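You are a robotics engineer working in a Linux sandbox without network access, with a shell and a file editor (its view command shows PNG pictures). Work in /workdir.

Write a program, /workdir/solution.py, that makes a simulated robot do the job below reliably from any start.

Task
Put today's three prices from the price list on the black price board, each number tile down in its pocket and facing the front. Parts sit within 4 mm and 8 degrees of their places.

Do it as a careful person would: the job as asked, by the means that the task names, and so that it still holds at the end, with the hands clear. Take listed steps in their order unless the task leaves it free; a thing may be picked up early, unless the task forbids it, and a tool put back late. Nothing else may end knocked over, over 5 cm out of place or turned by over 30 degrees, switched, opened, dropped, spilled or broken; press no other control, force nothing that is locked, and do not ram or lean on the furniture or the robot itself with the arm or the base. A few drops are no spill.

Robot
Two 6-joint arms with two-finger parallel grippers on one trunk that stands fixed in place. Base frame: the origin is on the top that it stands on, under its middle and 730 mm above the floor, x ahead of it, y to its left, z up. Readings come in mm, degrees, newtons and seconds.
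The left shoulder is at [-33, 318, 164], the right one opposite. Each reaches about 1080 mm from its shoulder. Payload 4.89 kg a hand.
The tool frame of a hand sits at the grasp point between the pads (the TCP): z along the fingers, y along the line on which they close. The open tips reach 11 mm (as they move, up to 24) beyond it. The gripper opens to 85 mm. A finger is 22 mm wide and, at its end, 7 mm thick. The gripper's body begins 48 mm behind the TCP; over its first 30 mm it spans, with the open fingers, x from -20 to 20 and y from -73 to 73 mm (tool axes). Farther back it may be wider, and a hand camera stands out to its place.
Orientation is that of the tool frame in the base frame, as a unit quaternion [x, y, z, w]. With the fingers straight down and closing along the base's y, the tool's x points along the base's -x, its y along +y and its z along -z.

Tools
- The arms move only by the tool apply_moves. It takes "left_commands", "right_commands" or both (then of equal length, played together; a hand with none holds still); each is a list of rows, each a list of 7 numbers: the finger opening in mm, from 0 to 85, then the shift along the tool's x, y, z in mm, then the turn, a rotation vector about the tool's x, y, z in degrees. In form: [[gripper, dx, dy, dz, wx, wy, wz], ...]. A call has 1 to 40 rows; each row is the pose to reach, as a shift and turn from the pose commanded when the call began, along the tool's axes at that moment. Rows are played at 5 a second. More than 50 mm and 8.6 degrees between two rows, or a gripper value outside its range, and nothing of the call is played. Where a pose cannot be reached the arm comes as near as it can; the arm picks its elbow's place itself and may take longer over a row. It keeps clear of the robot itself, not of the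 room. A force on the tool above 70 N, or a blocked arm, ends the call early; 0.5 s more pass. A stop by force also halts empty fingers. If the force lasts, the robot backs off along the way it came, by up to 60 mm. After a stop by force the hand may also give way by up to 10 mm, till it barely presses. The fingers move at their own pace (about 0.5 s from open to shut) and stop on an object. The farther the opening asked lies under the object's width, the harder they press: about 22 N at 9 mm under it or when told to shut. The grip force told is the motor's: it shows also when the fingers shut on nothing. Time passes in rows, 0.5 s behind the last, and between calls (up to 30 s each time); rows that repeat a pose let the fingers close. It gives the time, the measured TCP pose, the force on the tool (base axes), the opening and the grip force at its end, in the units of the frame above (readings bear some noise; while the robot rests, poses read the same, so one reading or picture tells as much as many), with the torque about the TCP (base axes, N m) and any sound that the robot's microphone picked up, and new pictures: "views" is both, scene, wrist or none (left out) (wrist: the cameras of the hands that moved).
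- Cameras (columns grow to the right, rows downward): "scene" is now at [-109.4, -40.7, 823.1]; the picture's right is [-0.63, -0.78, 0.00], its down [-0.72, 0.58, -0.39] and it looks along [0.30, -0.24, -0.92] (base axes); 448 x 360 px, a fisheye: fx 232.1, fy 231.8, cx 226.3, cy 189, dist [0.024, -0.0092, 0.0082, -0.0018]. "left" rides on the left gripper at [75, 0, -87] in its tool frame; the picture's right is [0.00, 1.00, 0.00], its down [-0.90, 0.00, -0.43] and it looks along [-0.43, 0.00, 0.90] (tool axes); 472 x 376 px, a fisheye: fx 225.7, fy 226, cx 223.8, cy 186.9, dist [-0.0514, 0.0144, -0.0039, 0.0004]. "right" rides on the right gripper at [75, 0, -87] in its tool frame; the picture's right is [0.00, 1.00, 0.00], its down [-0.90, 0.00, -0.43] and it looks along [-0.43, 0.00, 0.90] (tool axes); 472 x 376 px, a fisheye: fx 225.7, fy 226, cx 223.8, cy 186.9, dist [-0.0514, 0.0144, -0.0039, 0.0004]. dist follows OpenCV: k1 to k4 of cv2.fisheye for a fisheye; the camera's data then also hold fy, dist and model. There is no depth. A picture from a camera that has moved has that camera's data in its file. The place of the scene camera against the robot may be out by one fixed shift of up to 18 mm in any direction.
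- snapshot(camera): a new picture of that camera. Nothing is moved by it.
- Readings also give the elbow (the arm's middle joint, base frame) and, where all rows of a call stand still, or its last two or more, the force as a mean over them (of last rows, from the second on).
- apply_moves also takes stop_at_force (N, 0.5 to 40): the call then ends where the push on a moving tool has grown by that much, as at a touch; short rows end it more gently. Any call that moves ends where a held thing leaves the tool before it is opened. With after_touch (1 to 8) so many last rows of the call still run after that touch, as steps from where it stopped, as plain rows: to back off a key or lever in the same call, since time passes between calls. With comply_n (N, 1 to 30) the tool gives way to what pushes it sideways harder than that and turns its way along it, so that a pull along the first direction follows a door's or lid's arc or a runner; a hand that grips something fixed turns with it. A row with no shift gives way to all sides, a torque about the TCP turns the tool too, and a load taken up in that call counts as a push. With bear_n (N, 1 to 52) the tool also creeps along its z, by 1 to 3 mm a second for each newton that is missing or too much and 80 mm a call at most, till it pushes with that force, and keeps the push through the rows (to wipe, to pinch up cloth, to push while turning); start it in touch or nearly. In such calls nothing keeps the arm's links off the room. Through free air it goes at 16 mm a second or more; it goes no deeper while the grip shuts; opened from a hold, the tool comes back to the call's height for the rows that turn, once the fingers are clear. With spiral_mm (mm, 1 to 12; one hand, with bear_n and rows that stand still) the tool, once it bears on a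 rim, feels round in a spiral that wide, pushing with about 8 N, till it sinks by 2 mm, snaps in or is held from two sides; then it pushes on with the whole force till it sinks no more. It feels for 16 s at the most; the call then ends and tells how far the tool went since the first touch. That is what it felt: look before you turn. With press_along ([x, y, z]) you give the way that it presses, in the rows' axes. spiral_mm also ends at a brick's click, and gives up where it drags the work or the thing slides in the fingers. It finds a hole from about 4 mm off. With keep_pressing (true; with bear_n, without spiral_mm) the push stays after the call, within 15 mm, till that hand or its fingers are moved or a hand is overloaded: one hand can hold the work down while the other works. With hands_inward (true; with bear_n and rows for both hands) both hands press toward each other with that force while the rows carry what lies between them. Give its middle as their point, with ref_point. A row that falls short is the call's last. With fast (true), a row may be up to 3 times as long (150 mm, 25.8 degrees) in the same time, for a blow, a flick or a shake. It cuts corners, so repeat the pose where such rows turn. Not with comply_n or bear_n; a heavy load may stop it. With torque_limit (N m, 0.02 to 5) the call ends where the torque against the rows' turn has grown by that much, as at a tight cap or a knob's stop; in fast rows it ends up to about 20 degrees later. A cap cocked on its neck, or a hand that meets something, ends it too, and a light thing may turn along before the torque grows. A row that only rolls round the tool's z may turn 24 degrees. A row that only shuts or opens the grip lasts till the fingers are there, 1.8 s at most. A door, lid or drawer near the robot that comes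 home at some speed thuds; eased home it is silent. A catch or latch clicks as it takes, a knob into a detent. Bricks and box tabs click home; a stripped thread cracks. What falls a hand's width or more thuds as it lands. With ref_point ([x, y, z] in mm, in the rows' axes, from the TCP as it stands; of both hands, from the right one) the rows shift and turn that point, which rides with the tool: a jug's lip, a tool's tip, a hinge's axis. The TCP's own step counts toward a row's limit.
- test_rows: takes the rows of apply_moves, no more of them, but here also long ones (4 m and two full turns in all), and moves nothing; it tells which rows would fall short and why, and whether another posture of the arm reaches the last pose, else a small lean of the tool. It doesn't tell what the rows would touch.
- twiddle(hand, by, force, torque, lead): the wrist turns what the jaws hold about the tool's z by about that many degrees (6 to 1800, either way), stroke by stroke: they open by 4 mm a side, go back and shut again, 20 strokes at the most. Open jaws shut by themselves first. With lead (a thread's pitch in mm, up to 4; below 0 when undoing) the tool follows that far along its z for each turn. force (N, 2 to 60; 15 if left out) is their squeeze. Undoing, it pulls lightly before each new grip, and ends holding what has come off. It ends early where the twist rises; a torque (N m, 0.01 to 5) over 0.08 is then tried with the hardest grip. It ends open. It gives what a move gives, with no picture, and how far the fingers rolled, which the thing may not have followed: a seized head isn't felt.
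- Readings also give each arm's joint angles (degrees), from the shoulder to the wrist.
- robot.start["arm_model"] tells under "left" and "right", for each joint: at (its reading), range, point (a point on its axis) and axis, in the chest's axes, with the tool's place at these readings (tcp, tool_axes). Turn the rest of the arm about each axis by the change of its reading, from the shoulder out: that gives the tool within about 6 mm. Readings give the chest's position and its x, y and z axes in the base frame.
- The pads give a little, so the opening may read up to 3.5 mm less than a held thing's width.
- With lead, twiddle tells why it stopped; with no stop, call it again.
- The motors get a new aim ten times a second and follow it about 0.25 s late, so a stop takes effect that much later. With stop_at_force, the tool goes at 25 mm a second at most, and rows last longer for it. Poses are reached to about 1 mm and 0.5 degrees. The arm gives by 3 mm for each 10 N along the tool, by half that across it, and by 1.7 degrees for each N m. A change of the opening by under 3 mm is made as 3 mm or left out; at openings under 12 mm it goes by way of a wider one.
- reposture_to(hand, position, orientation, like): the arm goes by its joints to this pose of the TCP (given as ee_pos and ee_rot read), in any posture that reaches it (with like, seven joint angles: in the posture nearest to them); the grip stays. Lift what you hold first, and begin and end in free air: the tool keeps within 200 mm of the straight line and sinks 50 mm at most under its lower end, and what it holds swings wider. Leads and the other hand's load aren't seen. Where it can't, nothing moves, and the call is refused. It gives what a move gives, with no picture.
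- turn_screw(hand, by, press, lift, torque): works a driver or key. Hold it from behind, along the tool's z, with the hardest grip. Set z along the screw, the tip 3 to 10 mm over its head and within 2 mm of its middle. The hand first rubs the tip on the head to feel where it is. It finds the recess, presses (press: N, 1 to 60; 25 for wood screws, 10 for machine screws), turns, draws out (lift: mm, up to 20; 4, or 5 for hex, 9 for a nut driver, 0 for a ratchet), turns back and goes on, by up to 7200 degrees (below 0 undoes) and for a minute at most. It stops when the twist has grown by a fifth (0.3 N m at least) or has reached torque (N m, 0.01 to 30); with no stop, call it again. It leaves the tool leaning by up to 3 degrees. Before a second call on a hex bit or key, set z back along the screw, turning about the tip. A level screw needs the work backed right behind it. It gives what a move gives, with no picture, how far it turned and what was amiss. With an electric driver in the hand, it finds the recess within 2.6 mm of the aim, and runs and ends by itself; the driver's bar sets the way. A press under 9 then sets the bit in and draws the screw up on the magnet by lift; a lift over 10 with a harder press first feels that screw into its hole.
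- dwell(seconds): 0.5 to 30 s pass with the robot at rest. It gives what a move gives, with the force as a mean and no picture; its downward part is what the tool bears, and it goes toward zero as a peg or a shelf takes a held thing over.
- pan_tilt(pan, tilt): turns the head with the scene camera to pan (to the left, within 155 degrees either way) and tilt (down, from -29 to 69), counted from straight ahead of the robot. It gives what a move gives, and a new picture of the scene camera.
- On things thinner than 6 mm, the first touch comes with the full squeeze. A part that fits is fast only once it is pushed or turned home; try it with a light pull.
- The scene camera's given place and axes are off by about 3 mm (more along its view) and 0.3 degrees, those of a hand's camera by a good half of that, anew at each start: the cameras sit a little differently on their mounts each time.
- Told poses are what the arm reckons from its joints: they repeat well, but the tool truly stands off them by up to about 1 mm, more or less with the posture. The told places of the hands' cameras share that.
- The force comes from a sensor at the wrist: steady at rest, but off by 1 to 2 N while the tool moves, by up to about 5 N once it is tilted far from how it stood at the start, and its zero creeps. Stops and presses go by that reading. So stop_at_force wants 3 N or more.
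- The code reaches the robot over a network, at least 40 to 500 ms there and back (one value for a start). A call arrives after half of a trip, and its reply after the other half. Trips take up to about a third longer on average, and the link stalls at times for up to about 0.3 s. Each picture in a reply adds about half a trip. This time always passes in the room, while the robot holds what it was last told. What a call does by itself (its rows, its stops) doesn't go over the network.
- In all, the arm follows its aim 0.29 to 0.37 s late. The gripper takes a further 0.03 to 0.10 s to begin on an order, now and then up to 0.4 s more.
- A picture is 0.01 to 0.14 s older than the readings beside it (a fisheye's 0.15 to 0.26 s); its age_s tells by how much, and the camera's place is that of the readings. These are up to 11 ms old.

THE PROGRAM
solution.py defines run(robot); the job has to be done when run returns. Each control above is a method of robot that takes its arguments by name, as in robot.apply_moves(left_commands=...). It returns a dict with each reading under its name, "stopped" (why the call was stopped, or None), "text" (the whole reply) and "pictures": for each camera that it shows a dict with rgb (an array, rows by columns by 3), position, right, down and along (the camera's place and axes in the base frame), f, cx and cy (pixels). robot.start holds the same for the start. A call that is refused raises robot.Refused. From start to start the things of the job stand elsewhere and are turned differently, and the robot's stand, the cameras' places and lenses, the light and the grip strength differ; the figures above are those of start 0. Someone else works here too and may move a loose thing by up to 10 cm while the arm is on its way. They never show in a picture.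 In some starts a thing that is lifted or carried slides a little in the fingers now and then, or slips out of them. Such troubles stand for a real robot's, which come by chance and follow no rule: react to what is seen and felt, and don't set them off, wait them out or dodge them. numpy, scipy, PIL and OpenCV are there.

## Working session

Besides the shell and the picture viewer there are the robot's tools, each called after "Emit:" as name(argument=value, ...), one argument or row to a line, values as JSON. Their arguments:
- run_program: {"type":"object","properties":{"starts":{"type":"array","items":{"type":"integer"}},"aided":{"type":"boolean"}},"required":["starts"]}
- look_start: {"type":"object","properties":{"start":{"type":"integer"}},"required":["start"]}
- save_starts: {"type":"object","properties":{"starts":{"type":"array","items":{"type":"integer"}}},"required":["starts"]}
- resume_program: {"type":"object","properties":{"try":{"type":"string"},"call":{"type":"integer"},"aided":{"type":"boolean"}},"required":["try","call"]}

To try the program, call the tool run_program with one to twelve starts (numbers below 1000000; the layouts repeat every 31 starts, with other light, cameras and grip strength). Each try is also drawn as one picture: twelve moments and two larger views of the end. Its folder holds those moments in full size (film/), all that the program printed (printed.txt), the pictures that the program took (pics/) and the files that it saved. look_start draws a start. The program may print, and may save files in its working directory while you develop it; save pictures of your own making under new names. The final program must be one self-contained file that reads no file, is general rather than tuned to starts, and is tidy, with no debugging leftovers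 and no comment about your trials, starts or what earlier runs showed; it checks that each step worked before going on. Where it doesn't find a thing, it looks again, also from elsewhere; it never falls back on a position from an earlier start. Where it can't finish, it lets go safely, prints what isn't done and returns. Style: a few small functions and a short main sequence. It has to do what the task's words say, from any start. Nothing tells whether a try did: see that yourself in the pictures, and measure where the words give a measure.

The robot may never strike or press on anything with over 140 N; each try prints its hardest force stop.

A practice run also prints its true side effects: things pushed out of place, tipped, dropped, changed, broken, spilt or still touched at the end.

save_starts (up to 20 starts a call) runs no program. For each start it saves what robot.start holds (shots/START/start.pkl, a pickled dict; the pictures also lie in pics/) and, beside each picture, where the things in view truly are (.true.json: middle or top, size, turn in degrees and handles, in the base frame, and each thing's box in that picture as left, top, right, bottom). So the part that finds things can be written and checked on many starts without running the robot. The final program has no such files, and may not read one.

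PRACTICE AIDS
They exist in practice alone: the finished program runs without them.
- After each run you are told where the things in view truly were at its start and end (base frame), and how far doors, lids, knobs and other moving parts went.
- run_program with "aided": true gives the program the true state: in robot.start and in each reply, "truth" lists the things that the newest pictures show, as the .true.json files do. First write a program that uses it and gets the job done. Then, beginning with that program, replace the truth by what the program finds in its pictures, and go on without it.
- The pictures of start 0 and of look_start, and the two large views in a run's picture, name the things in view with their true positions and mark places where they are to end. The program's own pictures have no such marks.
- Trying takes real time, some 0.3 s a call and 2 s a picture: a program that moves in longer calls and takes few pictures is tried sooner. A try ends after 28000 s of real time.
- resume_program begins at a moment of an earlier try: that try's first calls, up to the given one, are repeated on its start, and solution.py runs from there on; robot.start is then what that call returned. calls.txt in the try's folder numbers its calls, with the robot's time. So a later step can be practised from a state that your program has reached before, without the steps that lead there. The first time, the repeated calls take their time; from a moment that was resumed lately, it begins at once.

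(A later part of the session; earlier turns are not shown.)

```bash
cd /workdir; cat src/read.py src/arm.py src/cell.py
```

```text
# ---------------------------------------------------------------- reading digits

FONT = """
..+##+.. ...+#+.. .+####+. .+####+. ...+##+. .######. .+####+. +######+ .+####+. .+####+.
.######. ..+###.. .######. .######. ..+####. +######. .######. +######+ .######. .######.
+##++##+ ..####.. +##++##+ +##++##. ..+####. +##+++.. +##++##+ .+++###+ +##++##+ +##++##+
+##++##+ ..+###.. +##..##+ .++.+##+ ..#####. +##..... +##..++. ....###. +##++##+ +##++##+
+##..##+ ...+##.. +##..##+ ....+##. ..#++##. +#####+. +##..... ....##+. +##++##+ +##..##+
+##..##+ ...+##.. ....+##+ ...+###. .+#++##. +######. +##+++.. ...+##+. .######. +##++##+
+##..##+ ...+##.. ....###. ...+###. .##.+##. .##++##+ +######. ...###.. .######. +######+
+##..##+ ...+##.. ...+##+. ....###. .##.+##. .+..+##+ +######+ ..+##+.. +##++##+ .######+
+##..##+ ...+##.. ...##+.. ....+##+ +##.+##. .....##+ +##++##+ ..###... +##++##+ ..+++##+
+##..##+ ...+##.. ..###... +++..##+ +##+###+ +#+..##+ +##..##+ ..###... +##..##+ .....##+
+##++##+ ...+##.. .+##+... +##..##+ +######+ +##.+##+ +##++##+ .+##+... +##..##+ .++..##+
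+##++##+ ...+##.. .###+... +##++##. .+++###+ +##++##+ +##++##+ .+##+... +##++##+ +##++##+
.######. ...+##.. +######. .######. ....+##. +######. .######. .###+... .######. .######.
..+##+.. ...+#+.. +######. .+####+. ....+#+. .+####+. .+####+. .+##.... .+####+. .+####+.
"""
GLYPHS = [cv2.GaussianBlur(np.pad(np.kron(glyph[:, :8], np.ones((2, 2))), 3), (0, 0), 1).astype(np.float32)
          for glyph in np.hsplit(np.array([['.+#'.find(c) for c in line + ' '] for line in FONT.split('\n')[1:-1]]), 10)]


def digit_in(ink, least):
    """The digit, 28 pixels high, that clearly fits best somewhere in a picture of ink, or None."""
    scores = [cv2.matchTemplate(ink, glyph, cv2.TM_CCOEFF_NORMED).max() for glyph in GLYPHS]
    second, best = np.sort(scores)[-2:]
    return int(np.argmax(scores)) if best > max(least, second + .025) else None


def read_tile(view, T):
    """The digit of a tile whose front the view shows at just that pose, or None."""
    front = T @ pose((-TILE[0] / 2, 0, 7.5))
    to_eye = view.eye - front[:3, 3]
    if -front[:3, 0] @ to_eye < .25 * norm(to_eye):
        return None
    face = view.face(front, np.arange(15, -16, -1.), np.arange(21, -22, -1.))
    return digit_in(1 - face[..., 1] / face[..., 0], .87)


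def read_list(view, card):
    """The digits of the list, keyed like the pockets: by the line from below and the place from the right."""
    red = view.face(card.T @ PRICE_COLUMN, np.arange(95, -95, -1.), np.arange(100, -100, -1.))[..., 0]
    ink = 1 - red / cv2.morphologyEx(red, cv2.MORPH_CLOSE, np.ones((15, 15)))
    blots = cv2.connectedComponentsWithStats((ink > .5).astype(np.uint8))[2][1:, :4].tolist()
    lines = {}
    for x, y, w, h in sorted((blot for blot in blots if max(blot[2], 24) < blot[3] < 50), reverse=True):
        line = lines.setdefault(next((top for top in lines if abs(top - y) < 20), y), [])
        if not line or line[-1][0] - x - w < .28 * h:
            cut = cv2.getRectSubPix(ink, (round(1.15 * h), round(1.35 * h)), (x + w / 2 - .5, y + h / 2 - .5))
            line.append((x, digit_in(cv2.resize(cut, (25, 38)), .7)))
    return {(row, k): digit for row, top in enumerate(sorted(lines, reverse=True))
            for k, (_, digit) in enumerate(lines[top])}


# ---------------------------------------------------------------- an arm

DOWN = pose(y=180)
HOVER = 70
TRAVEL_GAP = 12
NARROW = 18


def reach_of_tips(opening):
    return 24 - 13 * (opening / 85) ** 2.7


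@cache
def hand_shape(opening):
    """Points on the fingers, the linkage, the body and the camera, in the tool frame."""
    tip, gap = reach_of_tips(opening), opening / 2
    fingers = [box((0, side * (gap + thick / 2), tip - back), (22, thick, long))
               for side in (-1, 1) for thick, back, long in ((7, 2.5, 5), (14, 22, 34))]
    links = [part for side in (-1, 1) for part in (
        box((0, side * (gap + 18), tip - 46), (34, 36, 18)), box((0, side * (gap / 2 + 32), -40), (42, 54, 18)))]
    body = [box((0, 0, -64), (48, 150, 36)), box((20, 0, -102), (156, 92, 50))]
    return np.r_[surface(fingers, 7), surface(links, 13), surface(body, 18)]


def backed(T, way):
    return T @ pose(-way * UP)


def slant(T):
    """Angle between a tool pose's fingers and straight down."""
    return np.degrees(np.arccos(np.clip(-T[2, 2], -1, 1)))


class Arm:
    """One arm. It moves on arcs round its base, with the wrist's roll kept within its range."""

    def __init__(self, robot, name):
        self.robot, self.name, self.reply, self.opening = robot, name, robot.start, NARROW
        self.base = np.array(robot.start['arm_model'][name]['point'][0]) * (1, 1, 0)
        self.side = np.sign(self.base[1])
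        self.first_tool, self.first_camera = self.tool(), Camera(robot.start['pictures'][name])
        self.mount = apply(inv(self.first_tool), self.first_camera.eye[None])[0]
        self.camera_error = np.zeros(3)

    def reading(self, key):
        return self.reply[f'{self.name}_{key}']

    def tool(self):
        T = pose(self.reading('ee_pos'))
        T[:3, :3] = Rotation.from_quat(self.reading('ee_rot')).as_matrix()
        return T

    def polar(self, T):
        """Radius, bearing and height about the base, and the turn away from the easiest wrist."""
        x, y, z = T[:3, 3] - self.base
        bearing = np.degrees(np.arctan2(y, x))
        return np.r_[np.hypot(x, y), bearing, z, vector(pose(z=-bearing - 20 * self.side) @ T @ DOWN)[3:]]

    def cartesian(self, radius, bearing, height, *turn):
        upright = pose(self.base, z=bearing) @ pose((radius, 0, height), z=20 * self.side)
        return upright @ poses([(0, 0, 0, *(turn or (0, 0, 0)))])[0] @ DOWN

    def path(self, stops, step=40):
        """Poses from the first stop through the others, at most a step and 8 degrees apart."""
        path = []
        for a, b in pairwise(map(self.polar, stops)):
            d = b - a
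            length = norm([d[0], np.radians(d[1]) * max(a[0], b[0]), d[2]])
            count = int(max(length / step, (abs(d[1]) + norm(d[3:])) / 8)) + 1
            path += [self.cartesian(*(a + d * k / count)) for k in range(1, count + 1)]
        return path

    def wrist(self, T):
        """The middles of balls, 55 mm in radius, that hold the wrist's joints with the tool at T."""
        centre, offset = backed(T, 242)[:3, 3], -134 * self.side
        x, y, _ = centre - self.base
        heading = np.arctan2(y, x) - np.arcsin(np.clip(offset / np.hypot(x, y), -1, 1))
        across = np.array([-np.sin(heading), np.cos(heading), 0])
        inward = np.cross(across, T[:3, 2])
        row = centre + 100 * inward / norm(inward) - np.outer((0, .5, 1, 1.3), offset * across)
        return np.r_[row, [centre, centre + 75 * T[:3, 2]]]

    def room(self, boxes, path, shape):
        """The least room that a shape in the tool frame and the wrist have along the poses."""
        return min(room(boxes, apply(np.array(path), shape)), room(boxes, np.array([*map(self.wrist, path)])) - 55)

    def aloft(self, T):
        radius, bearing, height, _, _, roll = self.polar(T)
        return self.cartesian(max(radius, 380), bearing, max(height, 380), 0, 0, roll)

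    def route(self, boxes, shape, start, goal, before=(), after=(), floor=0):
        """Stops on a way that is clear and within reach, as are the stops before and after it, or None."""
        gap = max(min(TRAVEL_GAP, self.room(boxes, [start, goal], shape)) - 1, 0)
        ends = ([raised(T, max(floor + height - T[2, 3], 0)) for T in (start, goal)] for height in range(90, 400, 40))
        clear = (pair for pair in ends if self.room(boxes, self.path([start, *pair, goal], 20), shape) > gap)
        lowest = next(clear, None)
        for pair in [lowest] * bool(lowest) + [[self.aloft(start), self.aloft(goal)]]:
            if (self.room(boxes, self.path([start, *pair, goal], 20), shape) > gap
                    and self.reaches([*before, *pair, goal, *after])):
                return [*pair, goal]
        return None

    def rows(self, path):
        """The commands for the poses, with turns that run on past 180 degrees."""
        rows = [vector(inv(self.tool()) @ T) for T in path]
        for last, row in pairwise(rows):
            if norm(row[3:] - last[3:]) > 180:
                row[3:] *= 1 - 360 / norm(row[3:])
        return {f'{self.name}_commands': [[self.opening, *row.tolist()] for row in rows]}

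    def reaches(self, stops):
        legs = [self.path(leg) for leg in pairwise([self.tool(), *stops])]
        every = sum(map(len, legs)) // (40 - len(legs)) + 1
        rows = [T for leg in legs for T in leg[::-every][::-1]]
        try:
            return 'short' not in self.robot.test_rows(**self.rows(rows))['text']
        except self.robot.Refused:
            return False

    def play(self, path, **options):
        """Plays the poses in one call; tells whether it ran to its end. Shut fingers must hold something."""
        self.reply = self.robot.apply_moves(**self.rows(path), **options)
        if self.opening == 0 and self.reading('opening') < 1:
            self.opening = NARROW
            raise Mishap(self.tool()[:3, 3])
        return not self.reply['stopped']

    def move(self, *stops, step=40):
        """Goes from stop to stop; tells whether it arrived."""
        for stop in stops:
            while apart(self.tool(), stop) > 4:
                path = self.path([self.tool(), stop], step)[:18]
                if not self.play(path + path[-1:] * 2) or apart(self.tool(), path[-1]) > 4:
                    return False
        return True

    def feel(self, goal, step):
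        """Goes slowly toward the goal till it touches something; gives the way that is left."""
        self.play(self.path([self.tool(), goal], step), stop_at_force=4)
        return norm((self.tool() - goal)[:3, 3])

    def grip(self, opening):
        self.opening = opening
        self.reply = self.robot.apply_moves(**self.rows([self.tool()] * 4))

    def sees(self, T, points):
        """Whether the hand's camera would have all the points in view with the tool at T."""
        return self.first_camera.project(apply(self.first_tool @ inv(T), points))[2].all()

    def view(self):
        picture = self.robot.snapshot(camera=self.name)['pictures'][self.name]
        return View({**picture, 'position': picture['position'] + self.tool()[:3, :3] @ self.camera_error})


# ---------------------------------------------------------------- the robot among the things

SPOTS = grid(np.arange(0, 680, 15.), np.arange(-720, 450, 15.), [0.])
FRONT_VIEWS = [(away, azimuth, 48) for away in (210, 280) for azimuth in (0, -30, 30, -55, 55)]


class Cell:
    """The two arms, of which one at most is over the table, and what is known of the things."""

    def __init__(self, robot):
        self.robot, self.things, self.walls, self.arm = robot, [], [], None
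        self.arms = [Arm(robot, 'left'), Arm(robot, 'right')]

    def boxes(self, without=None):
        return self.walls + [part for thing in self.things if thing is not without for part in thing.boxes()]

    def sources(self, digit):
        """The things and places to take a digit from: loose tiles first, unread ones last."""
        options = [(thing, key) for thing in self.things if thing is not self.board
                   for key, shown in thing.digits.items() if shown in (digit, None)]
        return sorted(options, key=lambda pair: (pair[0] in self.holders, pair[0].digits[pair[1]] is None, pair[1]))

    def remoteness(self, digit):
        base = (self.arm or self.arms[0]).base
        return [norm(thing.T[:3, 3] - base) * (thing in self.holders) for thing, _ in self.sources(digit)]

    def forget(self, thing, key):
        del thing.digits[key]
        if not thing.parts:
            self.things.remove(thing)

    def go(self, goal, load=None):
        """Takes the working hand to the goal, by a higher way if it is stopped. load is its shape with a tile."""
        arm = self.arm
        shape = hand_shape(arm.opening) if load is None else load
        for floor in (0, 120, 240):
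            stops = arm.route(self.boxes(), shape, arm.tool(), goal, floor=floor)
            if stops and arm.move(*stops):
                return
            arm.move(backed(arm.tool(), 30), step=15)
        raise Unfinished(f'the {arm.name} arm finds no free way')

    def use(self, arm):
        """Swings the working arm out of the way and this one, if any, in."""
        if arm is self.arm:
            return
        if self.arm:
            self.go(self.arm.cartesian(380, -10, 450) if self.arm.side > 0 else self.arm.cartesian(290, 10, 560))
        for swinging, place in ((self.arm, (270, 157, 600)), (arm, (290, 10, 560))):
            if swinging and swinging.side < 0 and not swinging.move(swinging.cartesian(*place)):
                raise Unfinished('the right arm is blocked')
        self.arm = arm

    def arms_for(self, point):
        """Brings in the arms that may reach the point one after the other, the likelier first."""
        for arm in sorted(self.arms, key=lambda arm: norm(point - arm.base) - 250 * (arm is self.arm)):
            if norm(point - arm.base) < 900:
                self.use(arm)
                yield arm

    def view_from(self, options):
        """A view from the first of a few tool poses that the working arm can take and leave again, or None."""
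        arm, boxes, shape = self.arm, self.boxes(), hand_shape(self.arm.opening)
        for T in islice((T for T in options if arm.room(boxes, [T], shape) > 2 * TRAVEL_GAP), 4):
            stops = arm.route(boxes, shape, arm.tool(), T, after=[arm.aloft(T)])
            if stops:
                return arm.view() if arm.move(*stops) else None
        return None

    def look(self, points, eye):
        """A view of the points from the eye's place, or None."""
        arm = self.arm
        x, y, _ = points.mean(0) - eye
        aimed, now = pose(eye, z=np.degrees(np.arctan2(y, x))), arm.polar(arm.tool())
        options = [aimed @ pose(y=-tilt, z=turn) @ DOWN @ pose(-arm.mount)
                   for tilt in (0, 25, 50) for turn in range(0, 360, 45)]
        options = [T for T in options if arm.sees(T, points)]
        return self.view_from(sorted(options, key=lambda T: 2 * slant(T) + norm((arm.polar(T) - now)[3:])))

    def views(self, T, points, angles):
        """Views of the points from round about them: each by distance, azimuth from T's front and elevation."""
        middle = points.mean(0)
        for _ in self.arms_for(middle):
            for away, azimuth, elevation in angles:
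                view = self.look(points, middle - away * (T @ pose(z=azimuth, y=elevation))[:3, 0])
                if view:
                    yield view

    def refit(self, view, thing):
        """Corrects the thing's pose by the view; tells whether the view shows it well enough for that."""
        before, others = thing.T, self.boxes(thing)
        if (fit(view, thing, others) < .6 or apart(before, thing.T) > 45
                or thing in self.holders and stray_wood(view, thing, others) > .15):
            thing.T = before
            return False
        thing.reviewed = False
        return True

    def calibrate(self):
        """Looks down on the pockets with the wrist rolled four ways, to place both them and the hand's camera."""
        arm, board, middle = self.arm, self.board, pose((50, 60, 0))
        options = [board.T @ middle @ pose(190 * UP, z=roll) @ DOWN @ pose((-40, 0, 0)) for roll in range(0, 360, 90)]
        arm.camera_error = np.zeros(3)
        shots = [(T, view) for T in sorted(options, key=lambda T: arm.polar(T)[5])
                 if (view := self.view_from([T])) and self.refit(view, board)]
        if not shots:
            raise Unfinished(f'the {arm.name} hand cannot see the pockets')
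        found = []
        for _, view in shots:
            self.refit(view, board)
            found.append(vector(board.T @ middle))
        equations = [np.c_[np.eye(2), -T[:2, :2]] for T, _ in shots] + [.3 * np.eye(4)[2:]]
        x, y, *error = np.linalg.lstsq(np.vstack(equations), np.r_[np.array(found)[:, :2].ravel(), 0, 0])[0]
        arm.camera_error[:2], board.T = error, pose((x, y, 0), z=np.median(found, 0)[5]) @ inv(middle)

    def overview(self, pan=0):
        self.use(None)
        return View(self.robot.pan_tilt(pan=pan, tilt=66)['pictures']['scene'], on_hand=False)

    def survey(self):
        """Finds the board, the tile holders and the price list from above."""
        for self.arm in self.arms:
            self.use(None)
        for pan in (0, -20, 20):
            self.scene, self.things = self.overview(pan), []
            self.walls = [wall_behind(self.scene)]
            for parts, places, least in ((BOARD, POCKETS, .45), *[(HOLDER, SLOTS, .45)] * 2, (CARD, {}, .6)):
                thing = Thing(parts, places, pose((300, -130, 0)), dict.fromkeys(places if parts is HOLDER else ()))
                if search(self.scene, thing, self.boxes(), SPOTS, 60) > least:
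                    self.things.append(thing)
            if len(self.things) == 4:
                self.board, *self.holders, self.card = self.things
                return
        raise Unfinished('the board, the two tile holders and the price list were not all found')

    def review(self):
        """Looks from above again and follows what has been moved. The fixed board tells the camera's error."""
        self.scene, twin = self.overview(), copy(self.board)
        fit(self.scene, twin, self.boxes(self.board))
        self.scene.eye += (self.board.T - twin.T)[:3, 3]
        for thing in (*self.holders, self.card):
            others, twin = self.boxes(thing), copy(thing)
            to_beat = max(likeness(self.scene, thing, others, 4000)(thing.T[None])[0] + .05, .45)
            near = SPOTS[norm(SPOTS - thing.T[:3, 3], axis=1) < 160]
            if search(self.scene, twin, others, near, 30) > to_beat and apart(twin.T, thing.T) > 15:
                thing.T = twin.T
            thing.reviewed = True

    def read_prices(self):
        """The digit that each pocket is to show."""
        for _ in range(3):
            points = apply(self.card.T @ PRICE_COLUMN, grid([0], [-80, 90], [-95, 90]))
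            for view in islice(self.views(self.card.T, points, list(product((260, 330), (0, -20, 20), (47, 62)))), 4):
                self.refit(view, self.card)
                digits = read_list(view, self.card)
                if digits.keys() == POCKETS.keys() and None not in digits.values():
                    return digits
            self.review()
        raise Unfinished('the price list could not be read')

    def read_tiles(self, thing, keys):
        """Notes the digit at each of these places, or that it is empty; tells whether it saw the thing."""
        seen, unread, upper = False, set(keys), grid([-TILE[0] / 2], (-9, 0, 9), (10, 15, 20))
        points = np.concatenate([apply(thing.place(key), grid([0], [-16, 16], [0, 25])) for key in keys])
        for view in islice(self.views(thing.T, points, FRONT_VIEWS), 5):
            if thing is not self.board and not self.refit(view, thing):
                continue
            seen = True
            for key in list(unread):
                digit = read_tile(view, thing.place(key))
                if digit is not None:
                    thing.digits[key] = digit
                elif sum(view.shows(apply(thing.place(key), upper), paint).mean() for paint in (WOOD, GREEN)) > .9:
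                    thing.digits.pop(key, None)
                else:
                    continue
                unread.remove(key)
            if not unread:
                break
        return seen

    def read_holder(self, holder):
        for _ in range(3):
            if self.read_tiles(holder, list(SLOTS)):
                return
            self.review()
        raise Unfinished('a tile holder could not be seen from near by')
```

```bash
cd /workdir; cat src/loose.py src/plan.py src/job.py
```

```text
# ---------------------------------------------------------------- finding a loose tile

RING_VIEWS = [(230, azimuth, 55) for azimuth in (0, 120, 240)] + [(230, 0, 85)] + [
    (250, azimuth, 55) for azimuth in (60, 180, 300)]
FLIPS = [pose(), pose(x=180), pose(y=180), pose(z=180)]


class Evidence:
    """Where a view shows white that no known thing explains (1), and where no white, not even in shade (-1)."""

    def __init__(self, view, boxes):
        depth, paint = (values.reshape(view.rgb.shape[:2]) for values in cast(boxes, view.eye, view.rays()))
        explained = cv2.dilate(np.isin(paint, (WHITE, PRINT)).astype(np.uint8), np.ones((7, 7)))
        white = view.paints[..., WHITE]
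        _, patches, sizes, _ = cv2.connectedComponentsWithStats((white > .5) * (1 - explained))
        explained[(sizes[patches, cv2.CC_STAT_AREA] > 3500) & (patches > 0)] = 1
        self.view, self.depth = view, cv2.dilate(depth, np.ones((3, 3)))
        light = view.rgb[..., 1]
        shaded = view.paints[..., BLACK] * (light > 1.25 * np.median([*light[paint == BLACK], .4]))
        self.votes = np.minimum(2 * white + 1.2 * shaded - 1, 1 - explained)

    def at(self, points):
        """The votes on a tile's being at the points; none where they are hidden."""
        u, v, seen = self.view.project(points)
        pixels = np.rint(v).astype(int), np.rint(u).astype(int)
        return self.votes[pixels] * (seen & (norm(points - self.view.eye, axis=-1) < self.depth[pixels] + 3))


@cache
def tile_skin():
    """Points on a tile's six sides, and their outward normals, each as long as its share of the area."""
    points, normals = [], []
    for axis, sign in product(range(3), (-1, 1)):
        ticks = [(np.arange(count) + .5) / count - .5 for count in (2, 8, 12)]
        ticks[axis] = [sign / 2]
        side = grid(*ticks) * TILE
        points.append(side)
        normals.append(np.tile(sign * np.eye(3)[axis] * TILE.prod() / TILE[axis] / len(side), (len(side), 1)))
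    return np.concatenate(points), np.concatenate(normals)


def coverage(evidence, options):
    """For each pose of a tile, the area in mm² of unexplained white that it covers, less that of other paints."""
    points, normals = tile_skin()
    points, normals, total = apply(options, points), normals @ options[:, :3, :3].swapaxes(1, 2), 0
    for item in evidence:
        rays = item.view.eye - points
        total += (item.at(points) * np.maximum((normals * rays).sum(-1), 0) / norm(rays, axis=-1)).sum(-1)
    return total / len(evidence)


def ground(boxes, point):
    """The height of what lies below a point."""
    return point[2] - cast(boxes, point, -UP[None])[0][0]


def at_rest(T, boxes):
    """The pose set level if it nearly is, and then down on what lies below if it nearly is."""
    axis = np.argmax(abs(T[2, :3]))
    if abs(T[2, axis]) < np.cos(np.radians(13)):
        return T
    T = T.copy()
    T[:3, :3] = Rotation.align_vectors(UP, T[:3, axis] * np.sign(T[2, axis]))[0].as_matrix() @ T[:3, :3]
    drop = T[2, 3] - TILE[axis] / 2 - ground(boxes, T[:3, 3] + 5 * UP)
    return raised(T, -drop) if abs(drop) < 6 else T


def white_spots(evidence, near):
    """The three points round about a point on whose unexplained white the views agree best."""
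    side = np.arange(-160, 161, 4.)
    cells = grid(near[0] + side, near[1] + side, np.arange(2, 150, 4.))
    votes = np.maximum(np.mean([item.at(cells) for item in evidence], 0) - .2, 0)
    votes = gaussian_filter(votes.reshape(len(side), len(side), -1) ** 2, 2.5).ravel()
    for _ in range(3):
        middle = cells[np.argmax(votes)]
        votes[norm(cells - middle, axis=1) < 40] = 0
        yield middle


def fit_tile(evidence, boxes, middle):
    """The pose of a tile near the point that best explains the views, and the area that it explains."""
    def score(options):
        return coverage(evidence, options) - 999 * (distance(boxes, options[:, :3, 3]) < 1)
    turns = [pose(z=turn, y=lean, x=roll) for turn, lean, roll in product(range(0, 180, 18), range(-90, 90, 30), (0, 90))]
    shifts = poses(grid((-4, 0, 4), (-9, 0, 9), range(-20, 21, 10), [0], [0], [0]))
    firsts = np.array([options[np.argmax(score(options))] for options in (pose(middle) @ T @ shifts for T in turns)])
    fits = np.array([climb(score, T, np.repeat((4, 14), 3), 14) for T in firsts[np.argsort(-score(firsts))[:8]]])
    T = at_rest(fits[np.argmax(score(fits))], boxes)
    turn = pose(-T[:3, 3]) @ T
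    T = climb(lambda options: score(options @ turn), pose(T[:3, 3]), np.array([2, 2, 0, 0, 0, 3]), 10) @ turn
    return T, score(T[None])[0]


def best_tile(cell, views, near):
    """The likeliest tile in the views. The board's lettering and the robot's grey feet are no tiles."""
    feet = [box(base, (120, 120, 400), WHITE) for base in (0 * UP, *(arm.base for arm in cell.arms))]
    boxes = cell.boxes() + feet + Thing([LETTERING], {}, cell.board.T).boxes()
    evidence = [Evidence(view, boxes) for view in views]
    return max((fit_tile(evidence, boxes, middle) for middle in white_spots(evidence, near)), key=lambda pair: pair[1])


def turned_right(cell, T, views):
    """Which way round the tile is, and its digit; if no digit shows, its front is taken to be the hidden side."""
    backs = [way * T[:3, 0] for way in (1, -1) if abs(T[2, 0]) < .8]
    squarely = (islice(cell.views(pose(z=np.degrees(np.arctan2(y, x))), apply(T, TILE_POINTS), FRONT_VIEWS), 2)
                for x, y, _ in backs)
    for view in chain(views, *squarely):
        for flip in FLIPS:
            digit = read_tile(view, T @ flip)
            if digit is not None:
                return T @ flip, digit
    return max((T @ flip for flip in FLIPS), key=lambda T: T[2, 0] + T[2, 2] / 10), None


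def find_tile(cell, near):
    """Looks round about a point for a tile that is in no known place, and adds it to the things."""
    for _ in range(3):
        near = np.r_[near[:2], ground(cell.boxes(), near * (1, 1, 0) + 200 * UP) + 15]
        views = list(islice(cell.views(pose(), near + grid(*[(-35, 35)] * 2, [0]), RING_VIEWS), 5))
        if len(views) < 2:
            break
        T, area = best_tile(cell, views, near)
        if area > 70 and norm((T[:3, 3] - near)[:2]) < 50:
            tile = Thing([], {0: pose()}, T, {0: None})
            cell.things.append(tile)
            tile.T, tile.digits[0] = turned_right(cell, T, views)
            return
        near = T[:3, 3]
    raise Unfinished('a tile that got away was not found again')


# ---------------------------------------------------------------- planning how to move a tile

MOST_SLANT = 50
BETWEEN_ARMS = np.array([350., 0., 0.])
PAD = grid(np.arange(-10.5, 11), [0.], np.arange(-36.5, 0))
STANCES = [[pose(25 * UP)], [pose(16 * UP, x=turn) for turn in (90, -90)], [pose(2.5 * UP, y=turn) for turn in (90, -90)]]


class Grasp:
    """A hold on a tile: the tool's pose in the tile's frame, with the pads on two opposite sides."""

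    def __init__(self, T, width):
        self.T, self.opening = T, width + 13
        self.open, self.shut = hand_shape(self.opening), hand_shape(width)
        self.load = np.r_[self.shut, apply(inv(T), TILE_POINTS)]
        self.area = (abs(apply(T, PAD + reach_of_tips(width) * UP)) < TILE / 2).all(1).sum()

    def room(self, arm, boxes, tile):
        """The least room that the hand has at a tile, and as it comes or leaves."""
        T = tile @ self.T
        return min(arm.room(boxes, [T], self.shut), arm.room(boxes, [backed(T, way) for way in (0, 20, 45)], self.open))


def grasps(arm, boxes, tiles, axes):
    """Holds that suit the tile at each of the poses, one for each way to point the hand, the best first."""
    found, floor = [], apply(tiles[0], TILE_POINTS)[:, 2].min() + .4
    boxes = [part for part in boxes if distance([part], np.array(tiles)[:, :3, 3]).min() < 330]
    for axis, lean, roll in product(axes, range(0, 360, 15), (0, 180)):
        turn = (pose(z=-90), pose(), pose(x=90))[axis] @ pose(y=lean, z=roll)
        steepest = max(slant(tile @ turn) for tile in tiles)
        if steepest > MOST_SLANT:
            continue
        options = []
        for tips in grid(*[[0] if k in (0, axis) else TILE[k] * np.array([0, -.27, .27]) for k in range(3)]):
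            T = tiles[0] @ pose(tips) @ backed(turn, reach_of_tips(TILE[axis]) - 3 * (axis > 0))
            T = raised(T, max(floor - apply(T, hand_shape(TILE[axis]))[:, 2].min(), 0))
            grasp = Grasp(inv(tiles[0]) @ T, TILE[axis])
            gap = min(grasp.room(arm, boxes, tile) for tile in tiles) if grasp.area > 10 else 0
            if gap > .2:
                twist = sum(norm(arm.polar(tile @ grasp.T)[3:]) for tile in tiles)
                options.append((steepest / 15 + twist / 300 + norm(tips) / 10 - min(gap, 4) - np.log(grasp.area), grasp))
        found += sorted(options, key=lambda pair: pair[0])[:1]
    return [grasp for _, grasp in sorted(found, key=lambda pair: pair[0])]


def way_out(arm, boxes, tile, grasp):
    """The stops by which the hand comes to the tile and lifts it clear, or None if it cannot."""
    T = tile @ grasp.T
    there = arm.route(boxes, grasp.open, arm.tool(), backed(T, HOVER), after=[T])
    for lift in ([raised(T, HOVER)], [raised(T, 17), backed(raised(T, 17), HOVER - 17)]) if there else ():
        if arm.room(boxes, arm.path([raised(T, 17), *lift], 10), grasp.load) > .2 and arm.reaches([*there, T, *lift]):
            return [*there, T], lift
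    return None


def can_put(arm, boxes, before, grasp, target):
    """Whether the hand, after these stops, can take its tile to the target and leave it there."""
    T = target @ grasp.T
    return grasp.room(arm, boxes, target) > .2 and bool(
        arm.route(boxes, grasp.load, before[-1], raised(T, HOVER), before, [T, backed(T, HOVER)]))


def free_spots(cell, near):
    """Bare spots on the table that are handy for the working arm, those with space and near a point first."""
    green = cell.scene.shows(SPOTS[:, None] + grid(*[(-60, 0, 60)] * 2, [0]), GREEN).mean(1) > .9
    reach, space = norm(SPOTS - cell.arm.base, axis=1), distance(cell.boxes(), SPOTS)
    usable = green & (space > 70) & (320 < reach) & (reach < 700) & (norm(SPOTS, axis=1) > 220)
    cost, chosen = norm(SPOTS - near, axis=1) - 2 * np.minimum(space, 140), []
    for spot in SPOTS[usable][np.argsort(cost[usable])]:
        if len(chosen) < 5 and all(norm(spot - other) > 80 for other in chosen):
            chosen.append(spot)
    return chosen


def upright(tile):
    return tile[2, 2] > .999


def can_stand_up(arm, boxes, tile):
    """Whether the hand could take a tile at this pose in such a way as to stand it upright."""
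    return any(can_put(arm, boxes, [arm.aloft(tile @ grasp.T)], grasp, tile)
               for grasp in grasps(arm, boxes, [tile, pose((300, 0, 900))], (0, 1)))


def table_targets(cell, stances, near, grasp):
    """Poses on the table near a point, in one of the stances, where the held tile could be left and taken on from."""
    arm, boxes = cell.arm, cell.boxes()
    targets = [pose(spot, z=turn) @ stance for stance in stances if slant(stance @ grasp.T) < MOST_SLANT
               for spot, turn in product(free_spots(cell, near), range(0, 360, 45))]
    targets.sort(key=lambda T: norm(arm.polar(T @ grasp.T)[3:]) + norm(T[:3, 3] - near) / 4)
    return (T for T in targets if grasp.room(arm, boxes, T) > .2 and (upright(T) or can_stand_up(arm, boxes, T)))


def plan_move(cell, thing, key, pocket=None, aside=None):
    """A grasp, the stops that lift the tile, and a target: the pocket, or one that aside gives for the grasp."""
    tile, boxes = thing.place(key), cell.boxes(thing) + thing.boxes(key)
    for arm in cell.arms_for(tile[:3, 3]):
        for grasp in grasps(arm, boxes, [tile], range(3)) if aside else grasps(arm, boxes, [tile, pocket], [0]):
            stops = None
            for target in islice(aside(grasp), 10) if aside else [pocket]:
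                stops = stops or way_out(arm, boxes, tile, grasp)
                if not stops:
                    break
                if can_put(arm, boxes, [*stops[0], *stops[1]], grasp, target):
                    return grasp, [inv(tile) @ T for T in stops[1]], target
    return None


# ---------------------------------------------------------------- handling tiles

def leave(cell, grasp):
    """Opens the fingers and draws the hand back."""
    cell.arm.grip(grasp.opening)
    cell.arm.move(backed(cell.arm.tool(), HOVER), step=15)


def take_hold(cell, thing, key, grasp):
    """Looks at the tile from just above it, feels down and shuts the fingers on it."""
    arm = cell.arm
    arm.opening = grasp.opening
    cell.go(backed(thing.place(key) @ grasp.T, HOVER))
    if thing.parts and not cell.refit(arm.view(), thing) and not thing.reviewed:
        raise Mishap
    goal = thing.place(key) @ grasp.T
    cell.forget(thing, key)
    if arm.move(backed(goal, 38)) and arm.feel(goal, 4) < 5:
        arm.grip(0)
    if abs(arm.reading('opening') + 13 - grasp.opening) > 4:
        leave(cell, grasp)
        raise Mishap(goal[:3, 3])


def pick(cell, thing, key, grasp, lift):
    take_hold(cell, thing, key, grasp)
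    cell.arm.move(*[thing.place(key) @ T for T in lift], step=12)


def insert(cell, grasp, pocket):
    """Feels the held tile down into the pocket and lets go; tells whether it went in."""
    arm, goal = cell.arm, cell.board.place(pocket) @ grasp.T
    for spiral in (4, 8):
        cell.go(raised(goal, HOVER), grasp.load)
        arm.move(raised(goal, 30), step=15)
        touch = arm.feel(raised(goal, -2), 2) - 2
        arm.play([arm.tool()] * 5, bear_n=8, press_along=(-arm.tool()[2, :3]).tolist(),
                 **({'spiral_mm': spiral} if touch > 8 else {}))
        left = (arm.tool() - goal)[2, 3]
        if left < 8 or touch - left > 10:
            leave(cell, grasp)
            return True
        arm.move(raised(arm.tool(), HOVER - left), step=12)
    return False


def set_down(cell, grasp, target):
    """Feels the held tile down onto the table, lets go and looks how it has come to rest."""
    goal = target @ grasp.T
    cell.go(raised(goal, HOVER), grasp.load)
    cell.arm.move(raised(goal, 22), step=15)
    cell.arm.feel(raised(goal, -12), 2)
    leave(cell, grasp)
    find_tile(cell, target[:3, 3])


def put_aside(cell, grasp):
    """Sets the held tile down anywhere on the bare table."""
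    for stances in STANCES:
        for target in islice(table_targets(cell, stances, cell.arm.tool()[:3, 3], grasp), 10):
            if can_put(cell.arm, cell.boxes(), [cell.arm.tool()], grasp, target):
                return set_down(cell, grasp, target)
    raise Unfinished('there is no place to set a tile down')


def draw_out(cell, holder):
    """Draws a holder that stands too near an arm's base a little way out, by one of its tiles."""
    base = min((arm.base for arm in cell.arms), key=lambda base: norm(holder.T[:3, 3] - base))
    away = (holder.T[:3, 3] - base) / norm(holder.T[:3, 3] - base)
    shifts = [pose(40 * pose(z=turn)[:3, :3] @ away) for turn in (0, 25, -25, 50, -50)]
    outline = surface(holder.boxes(), 10)
    shift = next((T for T in shifts if distance(cell.boxes(holder), apply(T, outline)).min() > 5), None)
    for arm in cell.arms_for(holder.T[:3, 3]) if shift is not None and not holder.drawn else ():
        for key in sorted(holder.digits, key=norm):
            tile, boxes = holder.place(key), cell.boxes(holder) + holder.boxes(key)
            for grasp in grasps(arm, boxes, [tile], [0])[:4]:
                if grasp.room(arm, cell.boxes(holder), shift @ tile) > 3 and way_out(arm, boxes, tile, grasp):
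                    digit = holder.digits[key]
                    take_hold(cell, holder, key, grasp)
                    arm.feel(shift @ arm.tool(), 3)
                    holder.digits[key] = digit
                    holder.T, holder.drawn = arm.tool() @ inv(holder.places[key] @ grasp.T), True
                    return leave(cell, grasp)
    raise Unfinished('a tile is out of reach')


def advance(cell, pocket, digit):
    """Moves the tile for a pocket one step on: into the pocket if it can, else into a better stance on the table."""
    if not cell.sources(digit):
        raise Unfinished(f'there is no tile with a {digit}')
    thing, key = cell.sources(digit)[0]
    goal, tile = cell.board.place(pocket), thing.place(key)
    ready = thing.digits[key] == digit and upright(tile)
    if ready:
        if apart(tile, goal) < 7:
            cell.forget(thing, key)
            cell.board.digits[pocket] = digit
            return
        plan = plan_move(cell, thing, key, goal)
        if plan:
            pick(cell, thing, key, *plan[:2])
            if insert(cell, plan[0], pocket):
                cell.board.digits[pocket] = None
            else:
                put_aside(cell, plan[0])
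            return
    near = BETWEEN_ARMS if ready and thing not in cell.holders else tile[:3, 3]
    for stances in STANCES:
        plan = plan_move(cell, thing, key, aside=partial(table_targets, cell, stances, near))
        if plan:
            pick(cell, thing, key, *plan[:2])
            return set_down(cell, plan[0], plan[2])
    if thing not in cell.holders:
        raise Unfinished('a loose tile lies where the fingers cannot take it')
    draw_out(cell, thing)


def let_go(cell):
    """Lowers a tile that is still held onto what lies below it, and opens the fingers."""
    arm = cell.arm
    if arm and arm.opening == 0:
        with suppress(Mishap):
            while arm.feel(raised(arm.tool(), -80), 4) < 2:
                pass
        arm.grip(max(arm.reading('opening') + 13, NARROW))
        arm.move(backed(arm.tool(), HOVER), step=15)
        return True
    return False


def fill(cell, pocket, digit):
    """Brings a tile with the digit into the pocket, and follows what slips or is moved on the way."""
    for _ in range(12):
        if pocket in cell.board.digits:
            return
        try:
            advance(cell, pocket, digit)
        except Mishap as mishap:
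            cell.review()
            if mishap.args:
                find_tile(cell, *mishap.args)
    raise Unfinished(f'a {digit} would not go into its pocket')


def check(cell, prices):
    """Reads the newly set tiles; one that does not show right counts as loose again."""
    board, filled = cell.board, list(cell.board.digits)
    unread = [pocket for pocket in filled if board.digits[pocket] is None]
    if unread:
        cell.read_tiles(board, unread)
    for pocket in filled:
        if board.digits.get(pocket) != prices[pocket]:
            board.digits.pop(pocket, None)
            find_tile(cell, board.place(pocket)[:3, 3])


def attempt(cell, step, *arguments):
    """Runs a step. If it cannot be finished, says why and frees the hand, so that other steps may go on."""
    try:
        step(cell, *arguments)
    except Unfinished as reason:
        print('Setback:', reason)
        if let_go(cell):
            attempt(cell, find_tile, cell.arm.tool()[:3, 3])


def take_stock(cell):
    for arm, holder in zip(cell.arms, sorted(cell.holders, key=lambda holder: -holder.T[1, 3])):
        cell.use(arm)
        cell.calibrate()
        cell.read_holder(holder)


def set_prices(cell):
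    cell.survey()
    take_stock(cell)
    prices = cell.read_prices()
    for _ in range(3):
        for row in range(3):
            wanted = [item for item in prices.items() if item[0][0] == row]
            for pocket, digit in sorted(wanted, key=lambda item: cell.remoteness(item[1])):
                attempt(cell, fill, pocket, digit)
            attempt(cell, check, prices)
        if cell.board.digits == prices:
            return
        cell.review()
        take_stock(cell)
    raise Unfinished(f'these pockets (row, place) are not right: {[p for p in prices if cell.board.digits.get(p) != prices[p]]}')


def run(robot):
    cell = Cell(robot)
    try:
        set_prices(cell)
    except (Unfinished, robot.Refused) as reason:
        print('The prices are not all set:', reason)
        let_go(cell)
    attempt(cell, Cell.use, None)
```

```bash
cd /workdir; cat dev/harness.py dev/drop.py dev/m.sh dev/n.sh dev/lib.py dev/mock.py dev/w7.py dev/w9.py; ls runs
```

```text
# ======== development harness
import pickle, time, traceback
LOG = []; CELL = []; T0 = time.time()
def fmt(x):
    if isinstance(x, np.ndarray) and x.shape == (4, 4): return str(vector(x).round(1).tolist())
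    if isinstance(x, (np.ndarray, np.floating, float)): return str(np.round(x, 2).tolist())
    return str(x)
def now(): return max(a.reply['t'] for a in CELL[0].arms) if CELL else 0
def note(*a): open('notes.txt', 'a').write(f'{now():.0f}/{time.process_time():.0f} ' + ' '.join(map(fmt, a)) + '\n')
def xyz(T): return np.r_[T[:2, 3], np.degrees(np.arctan2(T[1, 0], T[0, 0]))].round(1)
def kind(t): return 'board' if t.parts is BOARD else 'holder' if t.parts is HOLDER else 'card' if t.parts is CARD else 'tile'
def keep(tag, view, **more):
    LOG.append(dict(tag=tag, t=now(), pic=view.camera, things=[(t.T.copy(), dict(t.digits)) for t in CELL[0].things], **more))
def wrap(owner, name):
    def deco(f):
        old = owner[name] if isinstance(owner, dict) else getattr(owner, name)
        new = lambda *a, **k: f(old, *a, **k)
        owner.__setitem__(name, new) if isinstance(owner, dict) else setattr(owner, name, new)
    return deco
G = globals(); COUNT = {'test': 0}
@wrap(Cell, '__init__')
def _(old, c, r): old(c, r); CELL.append(c)
@wrap(G, 'fit')
def _(old, v, t, o):
    b = t.T
    if v.on_hand: keep(kind(t), v)
    s = old(v, t, o)
    if v.on_hand: note('fit', len(LOG) - 1, kind(t), s, xyz(t.T), 'd', xyz(t.T) - xyz(b))
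    return s
@wrap(Cell, 'survey')
def _(old, c): old(c); note('survey', [xyz(t.T).tolist() for t in c.things])
@wrap(Cell, 'calibrate')
def _(old, c): old(c); note('calib', c.arm.name, c.arm.camera_error, xyz(c.board.T))
@wrap(Cell, 'review')
def _(old, c): old(c); keep('scene', c.scene); note('REVIEW', [xyz(t.T).tolist() for t in c.things])
@wrap(Cell, 'read_tiles')
def _(old, c, t, ks): r = old(c, t, ks); note('read', kind(t), r, ''.join(str(t.digits.get(k, '-'))[0] for k in t.places)); return r
@wrap(Cell, 'read_prices')
def _(old, c): r = old(c); note('prices', ''.join(str(r[k]) for k in POCKETS)[::-1]); return r
@wrap(Arm, 'reaches')
def _(old, a, s): COUNT['test'] += 1; return old(a, s)
@wrap(Arm, 'play')
def _(old, a, p, **k):
    r = old(a, p, **k)
    if 'bear_n' in k: note('  bear', k.get('spiral_mm'), (a.tool() - p[-1])[:3, 3], a.reading('opening'), str(a.reply['stopped'])[:40])
    elif k: note('  feel', (a.tool() - p[-1])[:3, 3], a.reading('opening'), str(a.reply['stopped'])[:20])
    elif not r or apart(a.tool(), p[-1]) > 4: note('  SHORT', a.name, p[-1], a.tool(), a.reading('opening'), a.reply['stopped'])
    return r
@wrap(G, 'plan_move')
def _(old, c, t, k, pocket=None, aside=None):
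    n = COUNT['test']; r = old(c, t, k, pocket, aside)
    note('plan', t.digits[k], kind(t), 'pocket' if pocket is not None else f'STANCE{[s is aside.args[1] for s in STANCES].index(True)}', c.arm and c.arm.name, 'tests', COUNT['test'] - n,
         *(('w', r[0].opening - 13, 'slant', round(slant(t.place(k) @ r[0].T)), 'area', r[0].area, 'lift', len(r[1]), 'to', r[2][:3, 3].round()) if r else ('NONE',)))
    return r
@wrap(G, 'best_tile')
def _(old, c, views, near):
    r = old(c, views, near); note('FIT_TILE', len(LOG), len(views), near.round(), r[0][:3, 3].round(), abs(r[0][2, :3]), round(r[1]))
    for v in views: keep('ring', v, near=near, T=r[0])
    return r
@wrap(G, 'turned_right')
def _(old, c, T, v): r = old(c, T, v); note('  turned', r[0][2, :3], r[1]); return r
@wrap(G, 'advance')
def _(old, c, p, d):
    try: return old(c, p, d)
    except Mishap as m: note('MISHAP', *m.args); print('mishap', round(now())); raise
@wrap(G, 'attempt')
def _(old, c, step, *a):
    def noted(c, *a):
        try: step(c, *a)
        except Unfinished as e: note('SETBACK', e); raise
    old(c, noted, *a)
@wrap(G, 'run')
def _(old, robot):
    try: old(robot); note('END', COUNT); print('end', round(now()), round(time.time() - T0))
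    except Exception: note(traceback.format_exc()); print(traceback.format_exc()[-300:])
    finally: pickle.dump(LOG, open('log.pkl', 'wb'))

RNG = np.random.default_rng(int(time.time())); DROP = dict(p=.09, n=0, most=4)
TRUTH = []
@wrap(Arm, 'play')
def _(old, a, p, **k):
    if a.opening == 0 and not k and len(p) > 3 and DROP['n'] < DROP['most'] and RNG.random() < DROP['p']:
        i = RNG.integers(2, len(p) - 1); DROP['n'] += 1
        rows = a.rows(p[:i + 1]); key = next(iter(rows))
        for r in rows[key][-1:]: r[0] = a.reading('opening') + 12
        a.reply = a.robot.apply_moves(**rows)
        note('DROP', a.name, p[i - 1][:3, 3].round())
        a.opening = NARROW
        raise Mishap(a.tool()[:3, 3])
    return old(a, p, **k)
@wrap(Arm, 'view')
def _(old, a):
    r = a.robot.snapshot(camera=a.name); picture = r['pictures'][a.name]
    t = r.get('truth', []); TRUTH[:] = [t['things'] if isinstance(t, dict) else t] + TRUTH[:4]
    return View({**picture, 'position': picture['position'] + a.tool()[:3, :3] @ a.camera_error})
@wrap(G, 'best_tile')
def _(old, ev, boxes, near):
    r = old(ev, boxes, near)
    known = np.array([t.place(k)[:3, 3] for t in CELL[0].things for k in t.digits])
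    odd = {(t['name'][7:-5], *t['centre'], t['yaw'], t['tilt']) for ts in TRUTH for t in ts if t['name'].endswith('tile') and norm(known - t['centre'], axis=1).min() > 5}
    note('  TRUE', odd); LOG[-1]['odd'] = odd
    return r
#!/bin/sh
# events only
grep -v "^ *File\|~~\|\^^\|  feel\|  bear\| fit [0-9]\|REVIEW\|MISHAP\|plan . holder pocket [a-z]* tests [0-9]* w" /workdir/runs/$1/notes.txt | sed 's/\.0\([],]\)/\1/g; s/\/[0-9]* / /; s/ tests / t/' | cut -c1-${2:-130}
#!/bin/sh
# brief notes: hides routine lines
grep -v "^ *File\|~~\|\^^\|  feel \[.\{8,24\}\] 1[78]\.[0-9] None\|feel .*, 1[3-6]\.[0-9]*\] [45]\.[0-9] stopped\|bear 4 .*it sank\|plan . holder pocket [a-z]* tests [3-9] w 5.0 slant 0\|fit [0-9]* \(holder\|board\) 0\.[89]" /workdir/runs/$1/notes.txt | cut -c1-${2:-190}
import sys,pickle,time,glob,os
sys.path.insert(0,'/workdir/dev')
for f in ('geo','things','view','read','arm','cell','loose','plan'): exec(compile(open(f'/workdir/src/{f}.py').read(),f,'exec'))
from H import H
from mont import mont
PAL=np.array([[0,140,0],[30,90,170],[255,255,255],[0,0,0],[0,230,230],[128,128,128]],np.uint8)
def raw(view,P):
    c=view.camera; import cam
    return cam.project(c,P)
def draw(view,boxes,scale=2,col=(255,0,255),im=None):
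    if im is None: im=cv2.resize(view.camera['rgb'][...,::-1].copy(),None,fx=scale,fy=scale,interpolation=cv2.INTER_CUBIC)
    for T,h,p in boxes:
        for ax in range(3):
            for s1 in (-1,1):
                for s2 in (-1,1):
                    P=np.zeros((9,3)); P[:,ax]=np.linspace(-1,1,9); P[:,(ax+1)%3]=s1; P[:,(ax+2)%3]=s2
                    P=apply(T,P*h)
                    q,_=view.expects(boxes,P); vis=norm(q-view.eye,axis=1)>norm(P-view.eye,axis=1)-1.5
                    uv=(raw(view,P)+.5)*scale-.5
                    for k in range(8):
                        if vis[k] and vis[k+1]: cv2.line(im,tuple(int(x) for x in (uv[k]*16)),tuple(int(x) for x in (uv[k+1]*16)),col,1,cv2.LINE_AA,4)
    return im
def xyz(T): return np.r_[T[:2,3],np.degrees(np.arctan2(T[1,0],T[0,0]))].round(1)
def load(path):
    for e in pickle.load(open(f'/workdir/runs/{path}/log.pkl','rb')):
        if 'pic' not in e: continue
        ths=[Thing(p,pl,T) for (p,pl),(T,d) in zip(((BOARD,POCKETS),(HOLDER,SLOTS),(HOLDER,SLOTS),(CARD,{})),e['things'])]
        for t,(T,d) in zip(ths,e['things']): t.digits=d
        yield e,ths
def rest(ths,t): return [b for o in ths if o is not t for b in o.boxes()]
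def hand(e): return View(e['pic'],np.array(e['pic']['position'])[2]<750)

def paintim(v): return PAL[np.argmax(v.paints[...,:5],-1)]
exec(open('/workdir/dev/lib.py').read())
class Fake:
    class Refused(Exception): pass
    def __init__(s): s.start=pickle.load(open('/workdir/shots/0/start.pkl','rb')); s.n=0
    def test_rows(s,**k): s.n+=1; return {'text':'ok'}
def mock(run,t,name='right'):
    L=[x for x in load(run)]
    e,ths=min(L,key=lambda x:abs(x[0]['t']-t))
    c=Cell(Fake()); c.things=ths; c.board,*c.holders,c.card=ths
    sc=min([x[0] for x in L if x[0]['tag']=='scene'],key=lambda x:abs(x['t']-t))
    c.scene=View(sc['pic'],False); c.walls=[wall_behind(c.scene)]
    c.arm=c.arms[name=='right']; c.use=lambda a: setattr(c,'arm',a)
    for a in c.arms: put(a,a.cartesian(400,0,300))
    return c
def put(a,T):
    a.reply=dict(a.reply); a.reply[a.name+'_ee_pos']=T[:3,3]; a.reply[a.name+'_ee_rot']=Rotation.from_matrix(T[:3,:3]).as_quat()
def add(c,v,d):
    t=Thing([],{0:pose()},poses([v])[0],{0:d}); c.things.append(t); return t
exec(open('/workdir/dev/mock.py').read())
import itertools
for run in sys.argv[1:]:
    L=list(load(run)); i=0; c=Cell(Fake())
    while i<len(L):
        if L[i][0]['tag']!='ring': i+=1; continue
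        j=i
        while j<len(L) and L[j][0]['tag']=='ring' and L[j][0]['t']==L[i][0]['t']: j+=1
        e,ths=L[j-1]; c.things=ths+[Thing([],{0:pose()},T,d) for T,d in e['things'][4:]]; c.board=ths[0]
        c.walls=[box((ths[0].T[0,3]+520,0,500),(100,3000,1000),WHITE)]
        odd=e.get('odd',()); old=e['T'][:3,3]
        if e['near'][2]>16 or norm((old-e['near'])[:2])>4:
            t=time.time(); T,a=best_tile(c,[hand(x[0]) for x in L[i:j]],e['near'])
            tr=min(odd,key=lambda o:norm(np.array(o[1:4])-T[:3,3])) if odd else None
            print(run[-3:],i,'err',tr and (T[:3,3]-tr[1:4]).round().tolist(),'old',tr and round(norm(old-tr[1:4])),'tilt',round(np.degrees(np.arccos(min(1,abs(T[2,2]))))),tr and tr[5],'area',round(a),f'{time.time()-t:.0f}s',flush=True)
        i=j
exec(open('/workdir/dev/mock.py').read())
rows=[]
for arg in sys.argv[1:]:
    run,i=arg.split(':'); i=int(i); L=list(load(run))[i:i+5]; c=Cell(Fake()); e,ths=L[-1]; c.things=ths; c.board=ths[0]
    feet = [box(base, (120, 120, 400), WHITE) for base in (0 * UP, *(arm.base for arm in c.arms))]
    boxes = c.boxes() + feet + Thing([LETTERING], {}, c.board.T).boxes()
    ev=[Evidence(hand(x[0]),boxes) for x in L]
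    o=min(e['odd'],key=lambda o:norm(np.array(o[1:4])-e['near']))
    T=pose(o[1:4],z=o[4]+90)
    print(arg,[int(coverage([v],T[None])[0]) for v in ev],[int(coverage([v],e['T'][None])[0]) for v in ev])
    ims=[]
    for v in ev:
        u,w,_=v.view.project(T[:3,3][None]); u,w=int(u[0]),int(w[0])
        im=draw(v.view,[(e['T'],TILE/2,WHITE)],2); m=cv2.resize(v.votes,None,fx=2,fy=2,interpolation=0); im2=im.copy(); im2[m>.3]=(0,0,255); im2[abs(m)<.3]=(255,0,0)
        ims+=[cv2.getRectSubPix(x,(150,150),(u*2,w*2)) for x in (im,im2)]
    rows.append(np.hstack(ims))
cv2.imwrite('dev/out.png',np.vstack(rows))
002_start1
004_start0
005_start0
006_start0
007_start0
008_start1
008_start10
008_start12
008_start13
008_start2
008_start3
008_start4
008_start5
008_start6
008_start7
008_start8
008_start9
009_start0
010_start0
011_start0
011_start1
011_start10
011_start11
011_start2
011_start3
011_start4
011_start5
011_start6
011_start7
011_start8
011_start9
012_start1
013_start0
013_start11
013_start15
013_start19
013_start20
013_start22
013_start24
013_start27
013_start29
013_start3
014_start0
014_start1
015_start10
015_start11
015_start19
015_start20
015_start24
015_start29
016_start112
016_start117
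016_start95
016_start96
016_start97
016_start98
017_start98
018_start98
019_start100
019_start101
019_start113
019_start127
019_start143
019_start99
```

```bash
cd /workdir; export OMP_NUM_THREADS=1 OPENBLAS_NUM_THREADS=1; (time python dev/w7.py 019_start99 019_start113 019_start127 > /tmp/a0.txt 2>&1) 2>&1 | grep real & python dev/w7.py 019_start100 019_start101 019_start143 016_start96 016_start95 > /tmp/b0.txt 2>&1; wait; cat /tmp/a0.txt /tmp/b0.txt
```

```text
real	0m44.273s
t99 23 err [-1.0, -0.0, 0.0] old 1 tilt 0 0 area 565 5s
t99 30 err [-1.0, -1.0, 1.0] old 2 tilt 0 0 area 480 5s
t99 36 err [-6.0, -0.0, 2.0] old 7 tilt 15 0 area 204 5s
t99 47 err [-5.0, -7.0, 12.0] old 15 tilt 89 0 area 127 5s
113 29 err [-4.0, -10.0, 11.0] old 15 tilt 89 0 area 101 5s
127 29 err [-2.0, -9.0, 11.0] old 14 tilt 83 9 area 208 5s
127 34 err [-0.0, 1.0, 0.0] old 1 tilt 90 90 area 623 5s
127 51 err [1.0, 1.0, 0.0] old 1 tilt 0 0 area 684 5s
127 67 err [-5.0, -0.0, 4.0] old 6 tilt 16 180 area 91 5s
100 35 err [-1.0, -0.0, 0.0] old 1 tilt 90 90 area 285 5s
101 21 err [-1.0, -1.0, -0.0] old 1 tilt 90 90 area 1364 5s
101 37 err [-93.0, 235.0, -46.0] old 257 tilt 15 90 area 0 5s
101 42 err [72.0, 320.0, 13.0] old 329 tilt 71 90 area 76 5s
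101 47 err [59.0, 486.0, -21.0] old 490 tilt 25 90 area 11 5s
101 54 err [-2.0, -2.0, 3.0] old 4 tilt 14 8 area 271 5s
101 59 err [-1.0, -3.0, 0.0] old 3 tilt 0 0 area 491 5s
101 65 err [-1.0, -0.0, 3.0] old 3 tilt 0 0 area 197 5s
101 76 err [0.0, -0.0, -0.0] old 0 tilt 0 0 area 398 5s
143 27 err [2.0, -1.0, -1.0] old 2 tilt 90 90 area 1326 5s
t96 26 err [-0.0, 0.0, -0.0] old 1 tilt 90 90 area 1310 5s
t96 64 err [1.0, 1.0, -0.0] old 2 tilt 90 90 area 1446 5s
t96 70 err [1.0, 2.0, -0.0] old 3 tilt 90 90 area 1443 4s
t96 88 err [3.0, 0.0, -3.0] old 5 tilt 90 90 area 724 5s
t95 23 err [1.0, -0.0, 1.0] old 1 tilt 0 0 area 340 5s
t95 29 err [0.0, -1.0, 1.0] old 1 tilt 65 68 area 484 5s
t95 41 err [1.0, -1.0, 1.0] old 2 tilt 0 0 area 330 5s
t95 50 err [-0.0, -1.0, -1.0] old 1 tilt 90 90 area 1398 5s
t95 60 err [-0.0, -1.0, -0.0] old 1 tilt 90 90 area 1376 5s
t95 77 err [-0.0, 2.0, 3.0] old 2 tilt 57 62 area 182 5s
```

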